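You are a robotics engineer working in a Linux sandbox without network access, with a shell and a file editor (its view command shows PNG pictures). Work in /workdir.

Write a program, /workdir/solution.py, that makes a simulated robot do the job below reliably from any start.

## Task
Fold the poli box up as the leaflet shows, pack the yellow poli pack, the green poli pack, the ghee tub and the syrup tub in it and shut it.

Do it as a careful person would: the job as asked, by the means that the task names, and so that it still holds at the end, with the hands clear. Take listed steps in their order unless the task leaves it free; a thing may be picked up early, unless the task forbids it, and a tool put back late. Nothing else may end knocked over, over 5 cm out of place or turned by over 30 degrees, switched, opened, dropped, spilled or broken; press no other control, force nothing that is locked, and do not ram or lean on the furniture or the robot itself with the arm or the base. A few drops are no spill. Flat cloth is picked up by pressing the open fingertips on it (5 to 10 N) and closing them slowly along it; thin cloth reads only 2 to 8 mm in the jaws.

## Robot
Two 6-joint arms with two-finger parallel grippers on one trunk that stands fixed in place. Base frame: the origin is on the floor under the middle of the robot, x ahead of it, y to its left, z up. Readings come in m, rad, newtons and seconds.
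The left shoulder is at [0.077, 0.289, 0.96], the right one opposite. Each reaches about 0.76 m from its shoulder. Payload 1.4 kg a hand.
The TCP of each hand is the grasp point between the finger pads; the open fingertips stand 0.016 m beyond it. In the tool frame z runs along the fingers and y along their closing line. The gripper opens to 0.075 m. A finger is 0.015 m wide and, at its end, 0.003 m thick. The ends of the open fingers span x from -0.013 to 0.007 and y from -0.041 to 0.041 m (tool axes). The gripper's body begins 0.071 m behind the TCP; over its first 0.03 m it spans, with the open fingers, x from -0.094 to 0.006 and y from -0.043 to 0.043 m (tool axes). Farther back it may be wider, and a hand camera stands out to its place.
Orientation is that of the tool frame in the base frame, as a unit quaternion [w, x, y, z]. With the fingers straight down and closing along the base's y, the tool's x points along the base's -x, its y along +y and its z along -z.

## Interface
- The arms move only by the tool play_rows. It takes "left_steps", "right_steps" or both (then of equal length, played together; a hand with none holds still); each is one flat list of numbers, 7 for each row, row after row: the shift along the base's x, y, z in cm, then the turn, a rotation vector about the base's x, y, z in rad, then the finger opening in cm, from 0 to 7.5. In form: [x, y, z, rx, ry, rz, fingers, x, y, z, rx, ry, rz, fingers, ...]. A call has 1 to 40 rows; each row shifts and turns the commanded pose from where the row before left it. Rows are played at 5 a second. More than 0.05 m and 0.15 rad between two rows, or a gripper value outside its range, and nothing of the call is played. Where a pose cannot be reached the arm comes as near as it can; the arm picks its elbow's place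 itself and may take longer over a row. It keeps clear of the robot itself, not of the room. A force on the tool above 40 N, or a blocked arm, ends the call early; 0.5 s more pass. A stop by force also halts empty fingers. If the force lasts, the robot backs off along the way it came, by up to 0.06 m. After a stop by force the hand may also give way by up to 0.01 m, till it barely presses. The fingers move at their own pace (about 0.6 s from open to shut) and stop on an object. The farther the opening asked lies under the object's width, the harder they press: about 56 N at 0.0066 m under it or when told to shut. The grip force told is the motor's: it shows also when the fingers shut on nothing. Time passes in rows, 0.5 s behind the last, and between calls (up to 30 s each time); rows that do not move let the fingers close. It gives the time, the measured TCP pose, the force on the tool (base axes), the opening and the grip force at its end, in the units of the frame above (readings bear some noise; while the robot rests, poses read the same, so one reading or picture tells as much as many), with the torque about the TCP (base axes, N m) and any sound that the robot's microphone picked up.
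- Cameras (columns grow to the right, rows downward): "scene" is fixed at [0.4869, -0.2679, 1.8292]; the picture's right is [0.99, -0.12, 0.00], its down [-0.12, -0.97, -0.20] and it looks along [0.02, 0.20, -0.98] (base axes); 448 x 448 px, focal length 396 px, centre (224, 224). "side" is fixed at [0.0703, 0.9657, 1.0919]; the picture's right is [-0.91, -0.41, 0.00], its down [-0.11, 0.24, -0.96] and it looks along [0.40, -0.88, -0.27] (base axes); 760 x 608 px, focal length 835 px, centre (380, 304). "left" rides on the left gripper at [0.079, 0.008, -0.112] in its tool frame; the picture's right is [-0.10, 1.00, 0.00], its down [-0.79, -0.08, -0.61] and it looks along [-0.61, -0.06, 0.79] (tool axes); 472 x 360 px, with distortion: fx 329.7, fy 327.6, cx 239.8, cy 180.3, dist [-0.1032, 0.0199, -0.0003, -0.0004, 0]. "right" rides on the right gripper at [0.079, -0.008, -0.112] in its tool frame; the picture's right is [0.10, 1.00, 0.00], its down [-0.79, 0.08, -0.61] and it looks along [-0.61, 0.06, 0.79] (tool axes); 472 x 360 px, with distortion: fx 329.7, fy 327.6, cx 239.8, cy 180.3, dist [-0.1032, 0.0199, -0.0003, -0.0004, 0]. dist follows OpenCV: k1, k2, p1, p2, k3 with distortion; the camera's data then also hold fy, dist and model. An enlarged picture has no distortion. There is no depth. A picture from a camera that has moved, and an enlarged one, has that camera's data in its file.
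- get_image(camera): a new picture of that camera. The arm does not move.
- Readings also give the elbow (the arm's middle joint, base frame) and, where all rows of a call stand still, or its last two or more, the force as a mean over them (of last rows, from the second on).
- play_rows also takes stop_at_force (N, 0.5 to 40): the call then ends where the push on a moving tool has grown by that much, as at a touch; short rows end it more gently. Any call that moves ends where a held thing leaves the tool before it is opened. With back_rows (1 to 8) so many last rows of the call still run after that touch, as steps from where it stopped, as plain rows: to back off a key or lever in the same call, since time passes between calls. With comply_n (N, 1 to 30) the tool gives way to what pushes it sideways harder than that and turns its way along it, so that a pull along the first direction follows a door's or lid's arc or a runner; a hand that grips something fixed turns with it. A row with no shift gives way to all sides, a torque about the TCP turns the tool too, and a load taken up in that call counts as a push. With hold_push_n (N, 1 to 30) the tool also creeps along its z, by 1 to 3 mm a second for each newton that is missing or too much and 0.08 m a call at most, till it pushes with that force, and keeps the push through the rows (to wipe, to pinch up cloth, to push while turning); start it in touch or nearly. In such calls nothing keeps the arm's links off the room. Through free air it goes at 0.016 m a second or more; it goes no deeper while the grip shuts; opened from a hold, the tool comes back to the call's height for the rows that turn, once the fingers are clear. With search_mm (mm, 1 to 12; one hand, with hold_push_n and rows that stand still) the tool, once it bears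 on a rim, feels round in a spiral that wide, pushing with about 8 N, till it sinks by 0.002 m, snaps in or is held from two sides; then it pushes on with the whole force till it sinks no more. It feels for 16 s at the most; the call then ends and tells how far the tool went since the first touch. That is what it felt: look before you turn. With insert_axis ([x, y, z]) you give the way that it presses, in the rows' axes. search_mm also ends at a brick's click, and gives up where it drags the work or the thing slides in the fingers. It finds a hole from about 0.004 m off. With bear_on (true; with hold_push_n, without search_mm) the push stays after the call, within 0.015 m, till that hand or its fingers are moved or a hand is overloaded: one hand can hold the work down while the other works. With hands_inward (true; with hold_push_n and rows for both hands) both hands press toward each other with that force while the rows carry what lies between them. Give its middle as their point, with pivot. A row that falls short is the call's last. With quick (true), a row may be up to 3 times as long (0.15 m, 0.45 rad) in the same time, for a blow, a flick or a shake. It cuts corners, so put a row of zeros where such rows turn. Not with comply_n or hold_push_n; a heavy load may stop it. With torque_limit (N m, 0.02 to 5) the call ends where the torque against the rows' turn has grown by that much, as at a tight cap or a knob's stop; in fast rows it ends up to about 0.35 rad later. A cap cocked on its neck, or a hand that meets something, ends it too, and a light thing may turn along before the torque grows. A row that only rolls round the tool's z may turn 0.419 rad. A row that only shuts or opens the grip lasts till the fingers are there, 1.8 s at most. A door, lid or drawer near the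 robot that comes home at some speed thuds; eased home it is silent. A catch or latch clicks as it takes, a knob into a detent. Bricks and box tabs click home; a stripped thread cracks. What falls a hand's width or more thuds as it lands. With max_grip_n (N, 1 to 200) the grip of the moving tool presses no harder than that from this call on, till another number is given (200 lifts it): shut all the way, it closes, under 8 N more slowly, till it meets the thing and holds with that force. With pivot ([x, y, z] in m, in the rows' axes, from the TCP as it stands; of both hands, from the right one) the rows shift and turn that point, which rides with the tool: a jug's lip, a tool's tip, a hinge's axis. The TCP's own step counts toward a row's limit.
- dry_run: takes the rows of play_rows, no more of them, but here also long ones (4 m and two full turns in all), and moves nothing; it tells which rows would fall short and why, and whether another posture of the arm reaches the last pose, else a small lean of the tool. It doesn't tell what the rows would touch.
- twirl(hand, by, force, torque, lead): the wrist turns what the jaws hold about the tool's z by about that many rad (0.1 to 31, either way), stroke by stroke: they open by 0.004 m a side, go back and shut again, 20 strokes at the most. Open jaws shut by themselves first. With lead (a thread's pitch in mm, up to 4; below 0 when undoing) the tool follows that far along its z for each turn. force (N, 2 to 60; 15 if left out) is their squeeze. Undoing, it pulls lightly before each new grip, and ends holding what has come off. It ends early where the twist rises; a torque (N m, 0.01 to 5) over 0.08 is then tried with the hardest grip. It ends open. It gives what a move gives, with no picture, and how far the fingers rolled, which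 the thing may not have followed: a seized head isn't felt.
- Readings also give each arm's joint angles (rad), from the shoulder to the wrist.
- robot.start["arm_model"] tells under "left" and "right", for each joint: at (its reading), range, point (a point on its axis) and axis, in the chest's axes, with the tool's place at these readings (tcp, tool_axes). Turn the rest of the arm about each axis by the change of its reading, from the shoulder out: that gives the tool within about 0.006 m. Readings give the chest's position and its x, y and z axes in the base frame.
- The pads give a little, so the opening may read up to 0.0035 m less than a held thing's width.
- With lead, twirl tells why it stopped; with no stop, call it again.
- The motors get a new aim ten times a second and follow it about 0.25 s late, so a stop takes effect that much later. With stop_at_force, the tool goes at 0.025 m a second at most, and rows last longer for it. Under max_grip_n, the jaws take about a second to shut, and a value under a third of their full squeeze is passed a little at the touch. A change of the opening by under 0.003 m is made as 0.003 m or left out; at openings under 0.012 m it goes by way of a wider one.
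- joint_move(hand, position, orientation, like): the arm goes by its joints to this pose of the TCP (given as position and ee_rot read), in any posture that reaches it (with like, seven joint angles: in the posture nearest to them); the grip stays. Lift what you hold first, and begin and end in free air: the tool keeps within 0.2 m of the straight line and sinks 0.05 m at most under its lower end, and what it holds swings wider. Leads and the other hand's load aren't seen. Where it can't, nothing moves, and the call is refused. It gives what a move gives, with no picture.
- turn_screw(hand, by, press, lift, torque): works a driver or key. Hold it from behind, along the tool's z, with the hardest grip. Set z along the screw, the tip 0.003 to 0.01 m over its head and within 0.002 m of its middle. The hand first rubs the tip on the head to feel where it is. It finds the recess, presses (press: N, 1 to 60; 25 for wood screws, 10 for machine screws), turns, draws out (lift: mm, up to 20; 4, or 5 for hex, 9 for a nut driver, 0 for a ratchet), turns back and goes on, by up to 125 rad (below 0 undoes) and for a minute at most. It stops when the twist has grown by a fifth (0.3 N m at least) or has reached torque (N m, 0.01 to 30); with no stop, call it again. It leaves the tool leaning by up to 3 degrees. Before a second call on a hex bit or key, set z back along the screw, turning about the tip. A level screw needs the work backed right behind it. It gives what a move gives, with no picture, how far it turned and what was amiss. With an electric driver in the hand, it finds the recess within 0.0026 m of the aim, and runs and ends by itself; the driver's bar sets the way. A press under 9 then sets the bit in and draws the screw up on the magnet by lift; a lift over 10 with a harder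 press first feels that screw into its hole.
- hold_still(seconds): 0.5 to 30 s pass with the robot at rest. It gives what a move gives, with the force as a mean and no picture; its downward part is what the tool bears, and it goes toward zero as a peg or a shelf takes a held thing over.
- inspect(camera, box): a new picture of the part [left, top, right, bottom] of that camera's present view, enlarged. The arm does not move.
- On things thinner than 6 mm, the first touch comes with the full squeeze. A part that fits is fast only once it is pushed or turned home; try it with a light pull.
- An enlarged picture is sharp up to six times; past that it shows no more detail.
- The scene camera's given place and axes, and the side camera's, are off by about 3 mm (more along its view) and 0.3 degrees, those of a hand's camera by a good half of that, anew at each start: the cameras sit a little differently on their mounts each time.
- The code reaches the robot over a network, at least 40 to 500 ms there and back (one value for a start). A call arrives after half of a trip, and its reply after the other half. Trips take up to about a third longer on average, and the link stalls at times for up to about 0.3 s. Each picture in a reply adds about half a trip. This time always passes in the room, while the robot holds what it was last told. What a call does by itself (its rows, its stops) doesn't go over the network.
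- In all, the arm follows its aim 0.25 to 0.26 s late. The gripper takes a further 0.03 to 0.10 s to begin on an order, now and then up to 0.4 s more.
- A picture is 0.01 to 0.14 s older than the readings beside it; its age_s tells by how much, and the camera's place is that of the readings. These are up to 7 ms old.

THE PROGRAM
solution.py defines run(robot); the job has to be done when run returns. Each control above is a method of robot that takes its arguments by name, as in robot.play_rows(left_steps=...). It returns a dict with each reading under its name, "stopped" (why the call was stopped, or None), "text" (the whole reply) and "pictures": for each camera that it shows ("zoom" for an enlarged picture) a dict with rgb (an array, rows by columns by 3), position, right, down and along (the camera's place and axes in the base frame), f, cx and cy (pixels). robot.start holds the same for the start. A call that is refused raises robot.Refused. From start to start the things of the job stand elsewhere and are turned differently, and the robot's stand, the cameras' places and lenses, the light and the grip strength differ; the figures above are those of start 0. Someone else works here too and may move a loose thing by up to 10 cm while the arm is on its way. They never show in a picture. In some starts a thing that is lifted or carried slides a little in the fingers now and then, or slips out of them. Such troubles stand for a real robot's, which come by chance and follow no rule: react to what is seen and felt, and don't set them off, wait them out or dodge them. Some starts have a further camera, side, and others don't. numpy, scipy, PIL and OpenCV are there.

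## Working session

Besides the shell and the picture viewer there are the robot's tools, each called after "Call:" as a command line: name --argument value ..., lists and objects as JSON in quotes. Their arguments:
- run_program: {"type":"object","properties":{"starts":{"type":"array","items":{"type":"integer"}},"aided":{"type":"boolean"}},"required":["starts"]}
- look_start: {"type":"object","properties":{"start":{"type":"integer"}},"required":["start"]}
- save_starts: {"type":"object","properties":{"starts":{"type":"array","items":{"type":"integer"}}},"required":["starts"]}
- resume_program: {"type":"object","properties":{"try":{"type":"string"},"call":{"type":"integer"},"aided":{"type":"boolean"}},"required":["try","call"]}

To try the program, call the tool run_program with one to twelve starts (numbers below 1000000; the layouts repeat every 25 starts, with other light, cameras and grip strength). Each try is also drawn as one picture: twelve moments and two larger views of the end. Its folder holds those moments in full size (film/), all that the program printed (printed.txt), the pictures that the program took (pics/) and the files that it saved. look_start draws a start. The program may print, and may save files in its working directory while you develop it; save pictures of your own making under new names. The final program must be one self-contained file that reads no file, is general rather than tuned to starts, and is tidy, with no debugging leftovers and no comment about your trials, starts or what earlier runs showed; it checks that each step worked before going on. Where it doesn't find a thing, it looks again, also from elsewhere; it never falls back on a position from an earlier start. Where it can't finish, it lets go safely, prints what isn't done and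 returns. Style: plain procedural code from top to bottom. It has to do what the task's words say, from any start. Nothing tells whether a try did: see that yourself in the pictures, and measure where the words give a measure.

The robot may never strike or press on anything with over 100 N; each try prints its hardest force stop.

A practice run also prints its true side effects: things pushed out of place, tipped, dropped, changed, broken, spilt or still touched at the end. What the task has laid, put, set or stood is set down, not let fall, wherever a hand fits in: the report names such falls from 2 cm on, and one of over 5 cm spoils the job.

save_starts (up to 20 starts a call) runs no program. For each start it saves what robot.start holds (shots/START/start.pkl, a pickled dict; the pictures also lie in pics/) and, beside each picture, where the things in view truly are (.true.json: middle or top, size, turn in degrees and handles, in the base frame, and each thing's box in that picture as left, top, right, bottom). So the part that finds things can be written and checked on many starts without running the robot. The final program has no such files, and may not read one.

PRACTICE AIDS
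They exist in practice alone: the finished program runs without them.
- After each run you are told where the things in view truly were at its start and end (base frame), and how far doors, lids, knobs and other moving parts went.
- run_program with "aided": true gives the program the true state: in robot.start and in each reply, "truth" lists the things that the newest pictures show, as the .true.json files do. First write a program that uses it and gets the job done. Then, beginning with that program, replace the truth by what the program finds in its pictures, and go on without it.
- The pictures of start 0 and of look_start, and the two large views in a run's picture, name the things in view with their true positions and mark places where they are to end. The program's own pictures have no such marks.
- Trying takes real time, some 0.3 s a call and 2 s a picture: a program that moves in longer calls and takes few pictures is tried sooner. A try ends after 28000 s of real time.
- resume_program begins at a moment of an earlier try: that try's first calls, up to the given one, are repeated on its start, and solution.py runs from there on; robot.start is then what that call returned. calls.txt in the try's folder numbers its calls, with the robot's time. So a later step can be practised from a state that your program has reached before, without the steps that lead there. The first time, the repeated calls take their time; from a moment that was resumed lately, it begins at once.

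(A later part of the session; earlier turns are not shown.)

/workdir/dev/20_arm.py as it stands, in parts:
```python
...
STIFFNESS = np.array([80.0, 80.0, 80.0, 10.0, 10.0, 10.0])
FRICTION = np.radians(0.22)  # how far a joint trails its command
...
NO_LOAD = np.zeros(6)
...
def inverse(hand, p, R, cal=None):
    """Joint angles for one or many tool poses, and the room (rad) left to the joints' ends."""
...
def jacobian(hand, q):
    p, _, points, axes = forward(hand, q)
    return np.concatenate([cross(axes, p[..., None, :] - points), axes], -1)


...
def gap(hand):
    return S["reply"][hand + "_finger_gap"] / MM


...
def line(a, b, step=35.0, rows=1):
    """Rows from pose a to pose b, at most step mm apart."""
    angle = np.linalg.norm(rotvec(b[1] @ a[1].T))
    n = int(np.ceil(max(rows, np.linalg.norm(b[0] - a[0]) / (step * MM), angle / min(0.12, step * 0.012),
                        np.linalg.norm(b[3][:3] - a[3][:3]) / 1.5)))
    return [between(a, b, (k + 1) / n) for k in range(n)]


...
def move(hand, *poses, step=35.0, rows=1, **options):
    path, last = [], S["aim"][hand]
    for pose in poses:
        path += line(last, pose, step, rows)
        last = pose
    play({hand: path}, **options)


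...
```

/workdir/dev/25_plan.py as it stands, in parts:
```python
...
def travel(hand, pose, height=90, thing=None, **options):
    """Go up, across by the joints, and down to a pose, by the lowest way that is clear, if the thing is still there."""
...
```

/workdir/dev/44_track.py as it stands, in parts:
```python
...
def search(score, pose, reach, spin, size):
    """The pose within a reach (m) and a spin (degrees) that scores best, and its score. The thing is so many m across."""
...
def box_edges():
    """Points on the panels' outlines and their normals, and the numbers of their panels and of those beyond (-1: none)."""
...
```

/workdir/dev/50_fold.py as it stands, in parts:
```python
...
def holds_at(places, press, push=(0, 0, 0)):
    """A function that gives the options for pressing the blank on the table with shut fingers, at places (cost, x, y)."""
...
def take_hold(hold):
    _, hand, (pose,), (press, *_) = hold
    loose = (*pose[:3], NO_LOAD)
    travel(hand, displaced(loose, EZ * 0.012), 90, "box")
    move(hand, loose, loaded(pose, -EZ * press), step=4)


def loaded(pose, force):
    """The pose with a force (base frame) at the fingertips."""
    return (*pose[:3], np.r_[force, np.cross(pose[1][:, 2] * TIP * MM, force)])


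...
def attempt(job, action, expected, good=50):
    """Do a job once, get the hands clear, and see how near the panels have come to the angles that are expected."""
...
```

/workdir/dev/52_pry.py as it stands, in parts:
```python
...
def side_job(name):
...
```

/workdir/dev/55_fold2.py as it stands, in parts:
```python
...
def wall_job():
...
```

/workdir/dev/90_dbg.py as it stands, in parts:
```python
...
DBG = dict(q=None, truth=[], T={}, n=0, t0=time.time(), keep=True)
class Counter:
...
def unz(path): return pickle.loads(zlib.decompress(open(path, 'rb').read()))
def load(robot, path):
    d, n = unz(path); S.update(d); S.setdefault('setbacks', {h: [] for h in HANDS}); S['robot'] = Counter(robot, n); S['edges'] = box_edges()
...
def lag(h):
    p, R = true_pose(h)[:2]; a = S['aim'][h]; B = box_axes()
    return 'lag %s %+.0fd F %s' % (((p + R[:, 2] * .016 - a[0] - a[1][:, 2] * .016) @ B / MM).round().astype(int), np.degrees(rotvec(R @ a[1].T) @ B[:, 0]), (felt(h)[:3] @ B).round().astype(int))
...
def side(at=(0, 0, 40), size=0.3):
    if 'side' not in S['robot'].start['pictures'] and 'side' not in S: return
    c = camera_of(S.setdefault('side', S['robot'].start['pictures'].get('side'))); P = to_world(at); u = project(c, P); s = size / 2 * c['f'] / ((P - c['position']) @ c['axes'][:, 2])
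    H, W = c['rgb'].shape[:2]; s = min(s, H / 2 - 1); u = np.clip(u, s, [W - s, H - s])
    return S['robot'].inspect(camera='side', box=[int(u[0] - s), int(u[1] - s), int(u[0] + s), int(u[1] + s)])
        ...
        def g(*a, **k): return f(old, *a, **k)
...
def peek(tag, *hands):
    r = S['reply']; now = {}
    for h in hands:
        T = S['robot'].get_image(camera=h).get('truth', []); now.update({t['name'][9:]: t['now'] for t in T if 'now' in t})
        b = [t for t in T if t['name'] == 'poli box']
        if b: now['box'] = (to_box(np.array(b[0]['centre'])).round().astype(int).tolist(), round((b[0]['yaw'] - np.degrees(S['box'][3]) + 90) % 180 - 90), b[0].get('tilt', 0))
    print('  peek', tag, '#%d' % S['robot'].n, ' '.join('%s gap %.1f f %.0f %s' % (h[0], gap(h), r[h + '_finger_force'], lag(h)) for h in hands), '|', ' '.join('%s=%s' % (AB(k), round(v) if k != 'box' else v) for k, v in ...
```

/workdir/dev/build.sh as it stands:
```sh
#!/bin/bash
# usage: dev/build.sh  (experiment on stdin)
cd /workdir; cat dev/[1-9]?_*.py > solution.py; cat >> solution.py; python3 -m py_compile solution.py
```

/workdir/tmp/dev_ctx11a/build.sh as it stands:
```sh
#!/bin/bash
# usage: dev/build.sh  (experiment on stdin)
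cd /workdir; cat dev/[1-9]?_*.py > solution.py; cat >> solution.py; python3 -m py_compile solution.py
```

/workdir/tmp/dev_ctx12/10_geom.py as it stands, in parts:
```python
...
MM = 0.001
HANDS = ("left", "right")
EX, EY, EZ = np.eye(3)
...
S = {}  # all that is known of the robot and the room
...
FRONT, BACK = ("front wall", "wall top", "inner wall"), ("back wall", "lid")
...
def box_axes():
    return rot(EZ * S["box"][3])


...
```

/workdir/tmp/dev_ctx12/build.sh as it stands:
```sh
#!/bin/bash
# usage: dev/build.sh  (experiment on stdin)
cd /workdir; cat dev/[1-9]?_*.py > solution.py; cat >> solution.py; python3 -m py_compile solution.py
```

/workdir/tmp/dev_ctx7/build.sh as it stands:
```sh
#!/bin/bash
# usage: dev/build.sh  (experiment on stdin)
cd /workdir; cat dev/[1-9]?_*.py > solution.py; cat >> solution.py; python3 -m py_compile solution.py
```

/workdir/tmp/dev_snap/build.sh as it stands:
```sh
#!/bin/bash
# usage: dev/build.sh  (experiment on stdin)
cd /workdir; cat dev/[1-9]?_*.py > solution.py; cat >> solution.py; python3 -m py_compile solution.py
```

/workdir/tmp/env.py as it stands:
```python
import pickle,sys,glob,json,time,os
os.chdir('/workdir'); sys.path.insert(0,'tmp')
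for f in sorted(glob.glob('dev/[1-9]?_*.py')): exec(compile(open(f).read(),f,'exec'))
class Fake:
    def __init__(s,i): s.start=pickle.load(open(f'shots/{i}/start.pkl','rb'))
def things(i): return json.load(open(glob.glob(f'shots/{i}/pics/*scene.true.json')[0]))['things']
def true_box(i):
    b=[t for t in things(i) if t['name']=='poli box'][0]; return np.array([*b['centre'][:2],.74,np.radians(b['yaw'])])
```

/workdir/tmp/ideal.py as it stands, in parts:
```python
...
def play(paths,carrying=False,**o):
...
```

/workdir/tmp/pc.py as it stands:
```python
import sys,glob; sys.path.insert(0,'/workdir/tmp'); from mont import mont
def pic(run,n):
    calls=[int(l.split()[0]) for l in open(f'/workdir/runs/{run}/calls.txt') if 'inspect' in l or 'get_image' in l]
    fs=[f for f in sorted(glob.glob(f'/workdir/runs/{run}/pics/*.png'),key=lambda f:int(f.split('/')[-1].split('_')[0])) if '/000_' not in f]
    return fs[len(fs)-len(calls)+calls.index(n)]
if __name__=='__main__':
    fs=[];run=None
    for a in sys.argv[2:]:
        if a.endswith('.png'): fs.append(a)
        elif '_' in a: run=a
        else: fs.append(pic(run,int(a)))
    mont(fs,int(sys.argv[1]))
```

```bash
cd /workdir; cat > tmp/f40.py <<'E'
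exec(open('/workdir/tmp/env.py').read())
DBG['keep']=False
for f in sorted(glob.glob('runs/10[17]_start*/log.txt')):
    L=open(f).read().split('\n'); R=os.path.dirname(f)
    states=sorted((int(g.split('_')[-1][:-4]),g) for g in glob.glob(R+'/state_*'))
    for i,l in enumerate(L):
        if not l.startswith('  ready'): continue
        head=next(x for x in L[i::-1] if x and x[0] not in ' @=s')
        if head.split()[0] not in ('lift_side','roll_wall'): continue
        end=next(k for k in range(i,len(L)) if L[k].startswith('@')); n=int(L[end].split()[0][1:])
        stop=[re.search(r'row (\d+) \((\w+) hand\): the (\w+)',x) for x in L[i:end] if x.startswith('setback: stopped')]
        d,_=unz([g for k,g in states if k<n][-1]); S.update(d); S['edges']=box_edges(); S['setbacks']={h:[] for h in HANDS}
        b=eval(re.search(r'\[.*?\]',l)[0]); S['box']=np.array([b[0]*MM,b[1]*MM,S['box'][2],np.radians(b[2])])
        m=re.findall(r'([lr]) c\S+ (\[.*?\]) t(\d+) r(\S+)',l); out=[]
        if len(m)<2: continue
        hand={'l':'left','r':'right'}[m[1][0]]; x,y,_=eval(m[1][1])
        opts=[o for o in holds_at([(0,x,y)],15)() if o[1]==hand]
        def miss(o):
            p,Rr=o[2][0][:2]; q=inverse(hand,p,Rr)[0]; return abs(np.degrees(np.arccos(-Rr[2,2]))-int(m[1][2]))+abs(np.degrees(q[5])-int(m[1][3]))
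        o=min(opts,key=miss); p,Rr,_,load=o[2][0]; q=inverse(hand,p,Rr)[0]; J=jacobian(hand,q); qc=q+J@load/STIFFNESS
        G=np.linalg.inv(J)[:3]*(STIFFNESS*FRICTION)
        print(R[-3:],head.split()[0][:4],'hold',hand[0],np.degrees(q).round().astype(int),'cmd',np.degrees(qc-q).round().astype(int),'fr %.0f'%np.linalg.norm(G,axis=0).sum(),'STOP %s %s %s'%(stop[0][1],'holder' if stop[0][2]==hand else 'worker',stop[0][3]) if stop else '')
E
OMP_NUM_THREADS=1 python3 tmp/f40.py 2>&1 | sed -E 's/ +/ /g' > tmp/f40.txt; grep STOP tmp/f40.txt; echo; grep -v STOP tmp/f40.txt | sed -E 's/.*fr ([0-9]+).*/\1/' | sort -n | tr '\n' ' '
```

```text
112 lift hold l [23 64 62 42 73 36] cmd [ 0 5 3 2 7 -1] fr 5 STOP 33 holder force
116 lift hold l [ -8 26 153 -23 64 69] cmd [ 0 3 2 7 9 -2] fr 5 STOP 28 holder force
121 roll hold l [ 24 33 120 6 88 41] cmd [ 0 4 2 6 3 -1] fr 4 STOP 11 worker force
126 lift hold r [46 54 86 11 69 37] cmd [ 0 5 3 7 6 -2] fr 4 STOP 34 holder force

 File "/workdir/tmp/f40.py", line 10, in <module>  end=next(k for k in range(i,len(L)) if L[k].startswith('@')); n=int(L[end].split()[0][1:]) StopIteration Traceback (most recent call last): 4 4 4 4 4 4 4 4 4 4 4 4 4 4 4 4 4 4 4 4 4 4 4 4 4 4 4 4 4 4 4 4 4 4 4 4 4 4 4 4 4 4 4 4 4 5 5 5 5 5 5 5 5 
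```

```bash
cd /workdir; W=150 tmp/L runs/107_start133/log.txt | sed -n '7,22p'; ls runs/107_start133/state* | sort -t_ -k3 -n | head -3; dev/build.sh <<'E'
def work(hand, poses, hold, step=5.0):
    path, last = [], S["aim"][hand]
    for pose in poses:
        path += line(last, pose, step)
        last = pose
    held = [loaded(hold[2][0], -hold[3][1] * pose[3][:3] * [1, 1, 0] - EZ * hold[3][0]) for pose in path]
    B = box_axes()
    for k in range(0, len(path), 3):
        try: play({hand: path[k:k + 3], hold[1]: held[k:k + 3]})
        finally: print(k + 3, *['| %s read %s aim %s %s' % (h[0], (S['reply'][h + '_wrist_force'] @ B).round().astype(int), (S['aim'][h][3][:3] @ B).round().astype(int), lag(h)) for h in (hand, hold[1])])
def run(robot):
    sys.stdout = open('log.txt', 'w', buffering=1)
    load(robot, '/workdir/runs/107_start133/state_61.pkz'); S['angles']['right side'] = 7.0
    attempt(lambda: side_job('right side'), lift_side, {'right side': 88.0}, 42)
E
```

```text
 >> 37 travel/look_over/survey/_g ['head pan, tilt: [-0.401, 1.014]']
 >> 39 travel/look_over/survey/_g ['head pan, tilt: [-0.401, 1.014]']
 >> 41 travel/look_over/survey/_g ['head pan, tilt: [-0.401, 1.014]']
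 >> 43 travel/park/look_over/survey ['head pan, tilt: [-0.401, 1.014]']
 >> 44 travel/look_over/survey/_g ['head pan, tilt: [-0.401, 1.014]']
 >> 46 travel/look_over/survey/_g ['head pan, tilt: [-0.401, 1.014]']
 >> 48 travel/look_over/survey/_g ['head pan, tilt: [-0.401, 1.014]']
 >> 50 travel/park/look_over/survey ['head pan, tilt: [-0.401, 1.014]']
 see tray #51 q1.00 d[-4, 6, 0]
 see YPP #52 WIDE q0.96 d[4, 86, -89] err[1, -3, 0]
 see GPP #52 WIDE q0.59 d[0, 6, -90] err[2, -3, 0]
 see GT #52 WIDE q0.84 d[-48, -78, 0] err[3, -4, 90]
 see ST #52 WIDE q0.70 d[41, -84, 0] err[3, -4, 90]
@52 stage look round t=182 real=176
== fold up the sides
pry 
runs/107_start133/state_52.pkz
runs/107_start133/state_61.pkz
runs/107_start133/state_79.pkz
```

```bash
cd /workdir; sed -i 's/| grep -v .\\\[\\\]\$./| sed -E "s\/.head pan, tilt: [^]]*\\].(, )?\/\/" | grep -v "\\[\\]$"/' tmp/L; cat tmp/L; W=150 tmp/L runs/107_start133/log.txt | sed -n '8,22p'
```

```text
#!/bin/bash
# compact log
sed -E "s/'stops so far[^']*'(, )?//" "$1" | sed -E "s/.head pan, tilt: [^]]*\].(, )?//" | grep -v "\[\]$" | grep -v '^@.* done' | grep -v '^[01]\.[0-9][0-9] ' | sed -E 's/ \(the readings are from.*//; s/_\/g\///g; s/ cpu [0-4]$//; s/ +/ /g' | cut -c1-${W:-170}
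@52 stage look round t=182 real=176
== fold up the sides
pry 
 ready [393, -108, -19] merit 68 r c2 [-112, 55, 1] t3 r-18 None
 see box #61 q0.99 d[-1, 0, 0] err[3, -3, 0] 
lift_side LS=88 LFE=-15 LBE=-15
 ready [392, -107, -19] merit 29 l c12 [-100, 65, 23] t33 r105 r c6 [35, 20, 6] t21 r34
 >> 68 work/lift_side ['stopped in row 29 (right hand): the force on the tool passed its limit at 40 N
setback: stopped in row 29 (right hand): the force on the tool passed its limit at 40 N
 see tray #78 q1.00 d[0, 0, 0]
 see box #79 q0.98 d[7, -2, -2] err[3, -3, 0] LS=14 LFE=-1 LBE=0
pry 
 ready [399, -109, -21] merit 60 r c9 [112, -61, 3] t15 r-48 None
 see box #87 q0.85 d[0, 0, 0] err[2, -3, 0] 
lift_side RS=88 RFE=-15 RBE=-15
```

```bash
cd /workdir; sed -i "s/'right side'/'left side'/g" solution.py; tail -4 solution.py
```

```text
def run(robot):
    sys.stdout = open('log.txt', 'w', buffering=1)
    load(robot, '/workdir/runs/107_start133/state_61.pkz'); S['angles']['left side'] = 7.0
    attempt(lambda: side_job('left side'), lift_side, {'left side': 88.0}, 42)
```

Call:
resume_program --try "107_start133" --call 61 --aided true

```text
start 133: the program ran to its end; ended at 307 s after 29 calls; force stops 0; side effects: none; picture: runs/108_start133/film.png
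truly, at the start (base frame, m): poli box middle [0.391, -0.105, 0.741], turned -19.0 degrees; poli pack middle [0.526, -0.355, 0.757], turned -3.0 degrees; poli box inside top [0.391, -0.103, 0.743], turned -19.0 degrees; poli pack middle [0.521, -0.435, 0.757], turned -3.0 degrees; ghee tub middle [0.471, -0.518, 0.759], turned -3.0 degrees; syrup tub middle [0.561, -0.523, 0.759], turned -3.0 degrees; poli box left side middle [0.281, -0.068, 0.741], turned to 0.0 degrees (shut 90.0, open 0.0); poli box left back ear middle [0.32, 0.046, 0.741], turned to 0.0 degrees (shut 90.0, open 0.0); poli box left front ear middle [0.242, -0.184, 0.741], turned to -0.0 degrees (shut 90.0, open 0.0); poli box back wall middle [0.429, 0.01, 0.741], turned to -0.0 degrees (shut 90.0, open 0.0); poli box front wall middle [0.352, -0.219, 0.741], turned to -0.0 degrees (shut 90.0, open 0.0); poli box wall top middle [0.343, -0.245, 0.741], turned to -0.0 degrees (shut 90.0, open 0.0); poli box inner wall middle [0.334, -0.271, 0.741], turned to 0.0 degrees (shut 90.0, open 0.0); poli box left lid wing middle [0.367, 0.156, 0.741], turned to 0.0 degrees (shut 90.0, open 0.0); poli box right side middle [0.5, -0.142, 0.741], turned to 0.0 degrees (shut 90.0, open 0.0); poli box lid middle [0.466, 0.119, 0.741], turned to 0.0 degrees (shut 90.0, open 0.0)
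truly, at the end (base frame, m): poli box middle [0.385, -0.108, 0.741], turned -19.0 degrees; poli pack middle [0.526, -0.355, 0.757], turned -3.0 degrees; poli box inside top [0.386, -0.106, 0.743], turned -19.0 degrees; poli pack middle [0.521, -0.435, 0.757], turned -3.0 degrees; ghee tub middle [0.471, -0.518, 0.759], turned -3.0 degrees; syrup tub middle [0.561, -0.523, 0.759], turned -3.0 degrees
truly, parts that move: poli box left side turns from 90 (shut) to 0 (open) degrees: 0 at the start, 0 to 149.7 on the way, 89.5 at the end; poli box left back ear turns from 90 (shut) to 0 (open) degrees: 0 at the start, -34.5 to 0.1 on the way, -13.3 at the end; poli box left front ear turns from 90 (shut) to 0 (open) degrees: -0 at the start, -41.2 to -0 on the way, -21 at the end; poli box back wall turns from 90 (shut) to 0 (open) degrees: -0 at the start, -0 to 0.2 on the way, 0.1 at the end; poli box front wall turns from 90 (shut) to 0 (open) degrees: -0 at the start, -0 to 0.2 on the way, 0.1 at the end; poli box wall top turns from 90 (shut) to 0 (open) degrees: -0 at the start, -0 to -0 on the way, -0 at the end; poli box inner wall turns from 90 (shut) to 0 (open) degrees: 0 at the start, 0 to 0 on the way, -0 at the end; poli box left lid wing turns from 90 (shut) to 0 (open) degrees: 0 at the start, 0 to 0 on the way, 0 at the end
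```

```bash
cd /workdir; W=190 tmp/L runs/108_start133/log.txt | head -40; grep -h 'stops so far' runs/107_start133/log.txt | head -2 | cut -c1-400
```

```text
lift_side LS=88
 ready [392, -107, -19] merit 29 l c12 [-100, 65, 23] t33 r105 r c6 [35, 20, 6] t21 r34
3 | l read [-2 1 4] aim [ 0 0 -2] lag [-6 2 -4] +1d F [ 2 0 -3] | r read [ 3 1 15] aim [ 0 0 -15] lag [-1 -1 -1] -0d F [ 0 0 -15]
6 | l read [-9 2 7] aim [ 2 0 -2] lag [-18 2 -2] -1d F [ 8 -3 -7] | r read [ 0 -1 16] aim [ -1 0 -15] lag [-2 -1 -2] -0d F [ 5 3 -15]
9 | l read [-4 0 2] aim [4 0 1] lag [-2 2 0] -0d F [ 5 -2 0] | r read [ 4 0 16] aim [ -3 0 -15] lag [-1 0 -1] -0d F [ 0 1 -15]
12 | l read [-4 2 -1] aim [6 0 3] lag [-4 3 -2] +0d F [ 4 -2 3] | r read [ 5 1 15] aim [ -4 0 -15] lag [-1 0 -1] -0d F [ 0 1 -15]
15 | l read [-9 0 -3] aim [6 0 3] lag [-7 3 -5] +1d F [10 -1 3] | r read [ 4 -1 15] aim [ -4 0 -15] lag [-1 0 -1] -0d F [ -2 0 -15]
18 | l read [-13 2 1] aim [6 0 1] lag [-10 2 -3] +0d F [12 -2 0] | r read [ 3 0 15] aim [ -4 0 -15] lag [ 0 0 -1] -0d F [ -5 -2 -15]
21 | l read [-9 1 1] aim [ 6 0 -1] lag [-17 2 -3] +0d F [10 -2 -2] | r read [ 4 0 16] aim [ -4 0 -15] lag [ 0 -1 -1] -0d F [ -1 1 -15]
24 | l read [-13 1 4] aim [ 5 0 -2] lag [-26 2 -4] +0d F [12 -1 -3] | r read [ 3 0 16] aim [ -3 0 -15] lag [ 0 0 -1] -0d F [ -1 1 -15]
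27 | l read [-18 2 7] aim [ 6 0 -3] lag [-31 2 -1] +0d F [11 -1 -5] | r read [ 5 1 16] aim [ -4 0 -15] lag [-1 -1 -1] -0d F [ 1 3 -15]
30 | l read [-5 0 4] aim [ 6 0 -5] lag [17 3 3] -1d F [ 3 -1 -5] | r read [ 4 0 15] aim [ -4 0 -15] lag [ 0 -1 -1] -0d F [ -2 1 -15]
33 | l read [-3 2 9] aim [ 4 0 -7] lag [11 3 5] -0d F [ 6 -1 -8] | r read [ 3 0 16] aim [ -3 0 -15] lag [ 0 -1 -1] -0d F [ -1 1 -15]
36 | l read [-6 2 12] aim [ 5 0 -11] lag [10 2 6] -0d F [ 3 -1 -12] | r read [ 4 1 14] aim [ -3 0 -15] lag [-1 -1 -2] -0d F [ -2 0 -15]
39 | l read [-3 1 16] aim [ 4 0 -14] lag [ 8 2 10] -1d F [ 4 -1 -17] | r read [ 2 0 15] aim [ -3 0 -15] lag [-1 -1 -2] -0d F [ -1 0 -14]
42 | l read [-3 1 19] aim [ 3 0 -15] lag [ 7 2 12] -1d F [ 4 -2 -19] | r read [ 4 0 15] aim [ -2 0 -15] lag [ 0 0 -1] -0d F [ -1 1 -15]
3 | l read [ 0 1 12] aim [ 3 0 -11] lag [11 2 8] -1d F [ 1 -1 -13] | r read [ 4 1 15] aim [ -2 0 -15] lag [ 0 0 -1] -0d F [ -2 -1 -15]
6 | l read [1 0 6] aim [ 3 0 -7] lag [12 2 4] -1d F [ 4 -1 -7] | r read [ 3 0 14] aim [ -2 0 -15] lag [ 0 0 -1] -0d F [ -1 0 -15]
9 | l read [ 3 0 -1] aim [ 2 0 -3] lag [11 1 1] -1d F [ 1 -1 -2] | r read [ 2 0 15] aim [ -1 0 -15] lag [0 0 0] -0d F [ 0 0 -15]
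12 | l read [2 0 0] aim [ 0 0 -1] lag [-2 2 -6] +1d F [-4 0 1] | r read [ 2 0 17] aim [ 0 0 -15] lag [ 1 0 -1] +0d F [ 4 3 -15]
15 | l read [ 4 1 -2] aim [0 0 0] lag [-2 -1 -1] +0d F [3 1 0] | r read [-1 -2 16] aim [ 0 0 -15] lag [ 0 -1 -1] -0d F [ 2 1 -15]
 see box #90 q0.92 d[-4, -3, -1] err[3, -3, 0] LS=88
```

```bash
cd /workdir; grep -c heard runs/107_start133/log.txt; grep -h heard runs/107_start1{24,25,29,33}/log.txt | cut -c1-140; sed -n '218,237p' runs/107_start133/calls.txt | tr '\n' ';'; python3 tmp/pc.py 3 107_start133 212 231 237; cat tmp/x1.py; grep -n "def wall_closed" -A6 dev/*.py
```

```text
0
   >> 311 move/_/g/press_down ['heard: click, click']
   >> 236 move/_/g/press_down ['heard: click, click']
   >> 319 move/_/g/press_down ['heard: click, click']
218 830.2 s play_rows;219 834.8 s play_rows;220 837.0 s play_rows;221 839.2 s play_rows;222 841.3 s play_rows;223 844.1 s play_rows;224 845.6 s play_rows;225 852.4 s play_rows;226 855.3 s play_rows;227 856.9 s play_rows;228 858.6 s play_rows;229 863.8 s play_rows;230 864.1 s inspect;231 864.5 s inspect;232 873.4 s play_rows;233 873.7 s inspect;234 875.0 s play_rows;235 883.8 s play_rows;236 890.8 s play_rows;237 891.0 s inspect;def roll_wall(hand, stroke, hold):
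    take_hold(hold)
    travel(hand, stroke[0], 70)
    for a,b in ((1,4),(4,7),(7,8),(8,11),(11,14),(14,17),(17,20)):
        work(hand, stroke[a:b], hold); peek(b,hand,hold[1])
    p, R, _, load = stroke[-1]
    play({hand: [(p, R, 0.0, load)] * 7}, max_grip_n=40); peek('sq',hand,hold[1])
    if SINK:
        play({hand: [(p, R, 0.0, load)] * 3}, max_grip_n=12); peek('light',hand,hold[1])
        move(hand, loaded((p - EZ * 0.006, R, 0.0), -EZ * 22), step=3); peek('sink',hand,hold[1])
    move(hand, (p, R, 30.0, NO_LOAD), rows=4, max_grip_n=200); peek('open',hand,hold[1])
    move(hand, (p, R, 70.0, NO_LOAD), rows=4); peek('open',hand,hold[1])
def run(robot):
    sys.stdout = open('log.txt', 'w', buffering=1)
    load(robot, PATH)
    try:
        for _ in range(2):
            attempt(wall_job, roll_wall, dict.fromkeys(FRONT, 90.0))
            if wall_closed(S['angles']): break
    except Exception: traceback.print_exc(file=sys.stdout)
dev/44_track.py:78:def wall_closed(angles):
dev/44_track.py-79-    return sum(angles[name] for name in FRONT) > 245
dev/44_track.py-80-
dev/44_track.py-81-
dev/44_track.py-82-def edge_probes(angles, cam, width):
dev/44_track.py-83-    """Which edge points show, the way across them in the picture, for each two pale points and a dark one, and which are fluted.
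dev/44_track.py-84-
```

View /workdir/tmp/a.png

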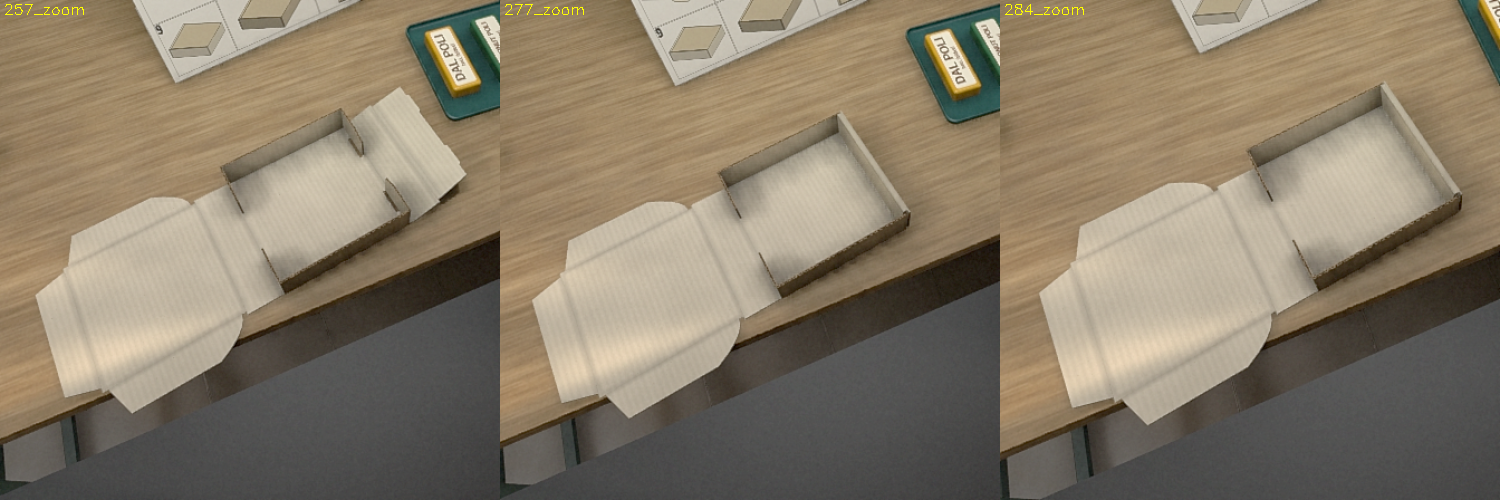

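```bash
cd /workdir; cat tmp/PW; dev/build.sh <<'E'
def roll_wall(hand, stroke, hold):
    take_hold(hold)
    travel(hand, stroke[0], 70)
    work(hand, stroke[1:], hold); peek('rolled',hand,hold[1])
    p, R, _, load = stroke[-1]
    for force in (40, 200):
        play({hand: [(p, R, 0.0, load)] * 7}, max_grip_n=force); peek('sq',hand,hold[1]); side((0,-90,25),.22)
    if gap(hand) > 11:
        play({hand: [(p, R, 0.0, NO_LOAD)] * 7}); peek('noload',hand,hold[1])
    move(hand, (p, R, 15.0, load), rows=3, max_grip_n=200); peek('open15',hand,hold[1])
    move(hand, (p, R, 30.0, NO_LOAD), rows=3); peek('open30',hand,hold[1])
def press_down(hand, poses, hold):
    travel(hand, poses[0], 80, "box")
    move(hand, *poses[1:], step=5); peek('pressed', hand); side((0,-90,25),.22)
    move(hand, *poses[1::-1], step=5); peek('up', hand)
def run(robot):
    sys.stdout = open('log.txt', 'w', buffering=1)
    load(robot, '/workdir/runs/107_start133/state_212.pkz')
    def wj():
        w, o, h, s = wall_job(); return w, o, holds_at([(abs(x) / 30 + max(0, y - 30) / 8, x, y) for x in (-50, -25, 0, 25, 50) for y in (10, 35, 55, 70)], 14, (0, -3, 0)), s
    try:
        attempt(wj, roll_wall, dict.fromkeys(FRONT, 90.0))
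        attempt(seat_job, press_down, dict.fromkeys(FRONT, 90.0))
    except Exception: traceback.print_exc(file=sys.stdout)
E
```

```text
#!/bin/bash
grep -v 'hardest press\|work lag' $1 | sed 's/ [LR]BE=[0-9]*//g; s/ \(BW\|L\|LF\|LLW\|RLW\)=[-0-9]*//g; s/  */ /g' | cut -c1-220
```

Call:
resume_program --try "107_start133" --call 212 --aided true

```text
start 133: the program ran to its end; ended at 891 s after 36 calls; force stops 1, the hardest at 40 N; side effects: none; picture: runs/109_start133/film.png
truly, at the start (base frame, m): poli box middle [0.391, -0.105, 0.741], turned -19.0 degrees; poli pack middle [0.526, -0.355, 0.757], turned -3.0 degrees; poli box inside top [0.391, -0.103, 0.743], turned -19.0 degrees; poli pack middle [0.521, -0.435, 0.757], turned -3.0 degrees; ghee tub middle [0.471, -0.518, 0.759], turned -3.0 degrees; syrup tub middle [0.561, -0.523, 0.759], turned -3.0 degrees; poli box left side middle [0.281, -0.068, 0.741], turned to 0.0 degrees (shut 90.0, open 0.0); poli box left back ear middle [0.32, 0.046, 0.741], turned to 0.0 degrees (shut 90.0, open 0.0); poli box left front ear middle [0.242, -0.184, 0.741], turned to -0.0 degrees (shut 90.0, open 0.0); poli box back wall middle [0.429, 0.01, 0.741], turned to -0.0 degrees (shut 90.0, open 0.0); poli box front wall middle [0.352, -0.219, 0.741], turned to -0.0 degrees (shut 90.0, open 0.0); poli box wall top middle [0.343, -0.245, 0.741], turned to -0.0 degrees (shut 90.0, open 0.0); poli box inner wall middle [0.334, -0.271, 0.741], turned to 0.0 degrees (shut 90.0, open 0.0); poli box left lid wing middle [0.367, 0.156, 0.741], turned to 0.0 degrees (shut 90.0, open 0.0); poli box right side middle [0.5, -0.142, 0.741], turned to 0.0 degrees (shut 90.0, open 0.0);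 poli box lid middle [0.466, 0.119, 0.741], turned to 0.0 degrees (shut 90.0, open 0.0)
truly, at the end (base frame, m): poli box middle [0.371, -0.063, 0.742], turned 7.0 degrees; poli pack middle [0.526, -0.355, 0.757], turned -3.0 degrees; poli box inside top [0.371, -0.061, 0.743], turned 7.0 degrees; poli pack middle [0.521, -0.435, 0.757], turned -3.0 degrees; ghee tub middle [0.471, -0.518, 0.759], turned -3.0 degrees; syrup tub middle [0.561, -0.523, 0.759], turned -3.0 degrees
truly, parts that move: poli box left side turns from 90 (shut) to 0 (open) degrees: 0 at the start, 0 to 147.3 on the way, 89.2 at the end; poli box left back ear turns from 90 (shut) to 0 (open) degrees: 0 at the start, -27.6 to 157.2 on the way, 90 at the end; poli box left front ear turns from 90 (shut) to 0 (open) degrees: -0 at the start, -30.7 to 157.4 on the way, 89.6 at the end; poli box back wall turns from 90 (shut) to 0 (open) degrees: -0 at the start, -2.3 to 0.2 on the way, -0 at the end; poli box front wall turns from 90 (shut) to 0 (open) degrees: -0 at the start, -0.8 to 90.5 on the way, 89.4 at the end; poli box wall top turns from 90 (shut) to 0 (open) degrees: -0 at the start, -0.2 to 95.6 on the way, 89.5 at the end; poli box inner wall turns from 90 (shut) to 0 (open) degrees: 0 at the start, 0 to 108.2 on the way, 89.7 at the end; poli box left lid wing turns from 90 (shut) to 0 (open) degrees: 0 at the start, 0 to 0.1 on the way, 0.1 at the end
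```

```bash
cd /workdir; tmp/PW runs/109_start133/log.txt | sed -E "s/.head pan, tilt: [^]]*\].(, )?//"; grep -n "PANELS = " -A24 dev/10_geom.py | grep -i "inner\|top\|front wall"
```

```text
roll_wall FW=90 WT=90 IW=90
 ready [386, -80, 8] merit 57 r c1 [20, -159, 62] t14 r-4 l c3 [0, 35, 6] t21 r40 cpu 0
 peek rolled #221 r gap 25.2 f 31 lag [ 2 3 -1] +2d F [-12 -3 -10] l gap 0.0 f 40 lag [ 0 -2 0] -0d F [ -1 4 -14] | IW=64 FW=89 WT=95 RFE=90 LFE=90 LS=90 RS=90 B=([-2, 3, 1], 0, 0)
 peek sq #224 r gap 25.0 f 29 lag [ 2 2 -1] +1d F [-12 -3 -10] l gap 0.0 f 40 lag [ 0 -2 0] -0d F [ -1 4 -14] | IW=66 FW=89 WT=94 RFE=90 LFE=90 LS=90 RS=90 B=([-2, 3, 1], 0, 0)
 peek sq #227 r gap 18.7 f 46 lag [ 2 1 -1] +1d F [-12 -3 -10] l gap 0.0 f 40 lag [ 0 -2 0] -0d F [ -1 4 -14] | IW=92 FW=90 WT=75 RFE=90 LFE=90 LS=89 RS=90 B=([-2, 3, 1], 0, 0)
 peek noload #230 r gap 8.6 f 34 lag [ 2 -4 1] -1d F [-16 -2 0] l gap 0.0 f 40 lag [ 2 -1 1] -0d F [ -3 4 -14] | FW=90 IW=108 WT=72 RFE=90 LFE=90 LS=88 RS=88 B=([-2, 4, 1], 0, 0)
 peek open15 #233 r gap 15.8 f 0 lag [ 2 -9 0] -2d F [-15 -4 -10] l gap 0.0 f 40 lag [ 2 -1 1] -0d F [ -3 4 -14] | FW=90 IW=104 WT=75 RFE=90 LFE=90 LS=88 RS=88 B=([-2, 4, 1], 0, 0)
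 peek open30 #236 r gap 28.3 f 0 lag [ 2 -2 0] -1d F [-12 -2 0] l gap 0.0 f 40 lag [ 2 -1 1] -0d F [ -3 4 -14] | IW=103 FW=90 WT=76 RFE=90 LFE=90 LS=89 RS=89 B=([-2, 4, 1], 0, 0)
 see box #239 q0.96 d[-12, 13, -1] err[2, -3, 0] FW=90 WT=90 IW=90
@239 done t=863 real=380
press_down FW=90 WT=90 IW=90
 ready [373, -66, 7] merit 58 r c0 [0, -92, 52] t0 r-67 None cpu 0
 >> 243 move/_/g/press_down ['heard: click, click']
 peek pressed #244 r gap 69.7 f 0 lag [3 2 2] +0d F [ -4 -2 -25] | WT=89 IW=90 FW=90 LFE=90 RFE=90 LS=89 RS=89 B=([-2, 4, 1], 0, 0)
 peek up #246 r gap 69.9 f 0 lag [ 3 1 -1] +0d F [-6 -2 0] | WT=90 IW=90 FW=89 RFE=90 LFE=90 RS=89 LS=89 B=([-2, 4, 2], 0, 0)
 see box #248 q0.98 d[0, 0, 0] err[3, -3, 0] FW=90 WT=90 IW=90
@248 done t=891 real=396
78-    "front wall": ("base", (0, -96.5), -EX, both_halves([(92.9, -144.5), (92.9, -96.5)])),
79-    "wall top": ("front wall", (0, -144.5), -EX, both_halves([(88.6, -151.5), (89, -144.5)])),
80-    "inner wall": ("wall top", (0, -151.5), -EX, both_halves(
90-FRONT, BACK = ("front wall", "wall top", "inner wall"), ("back wall", "lid")
```

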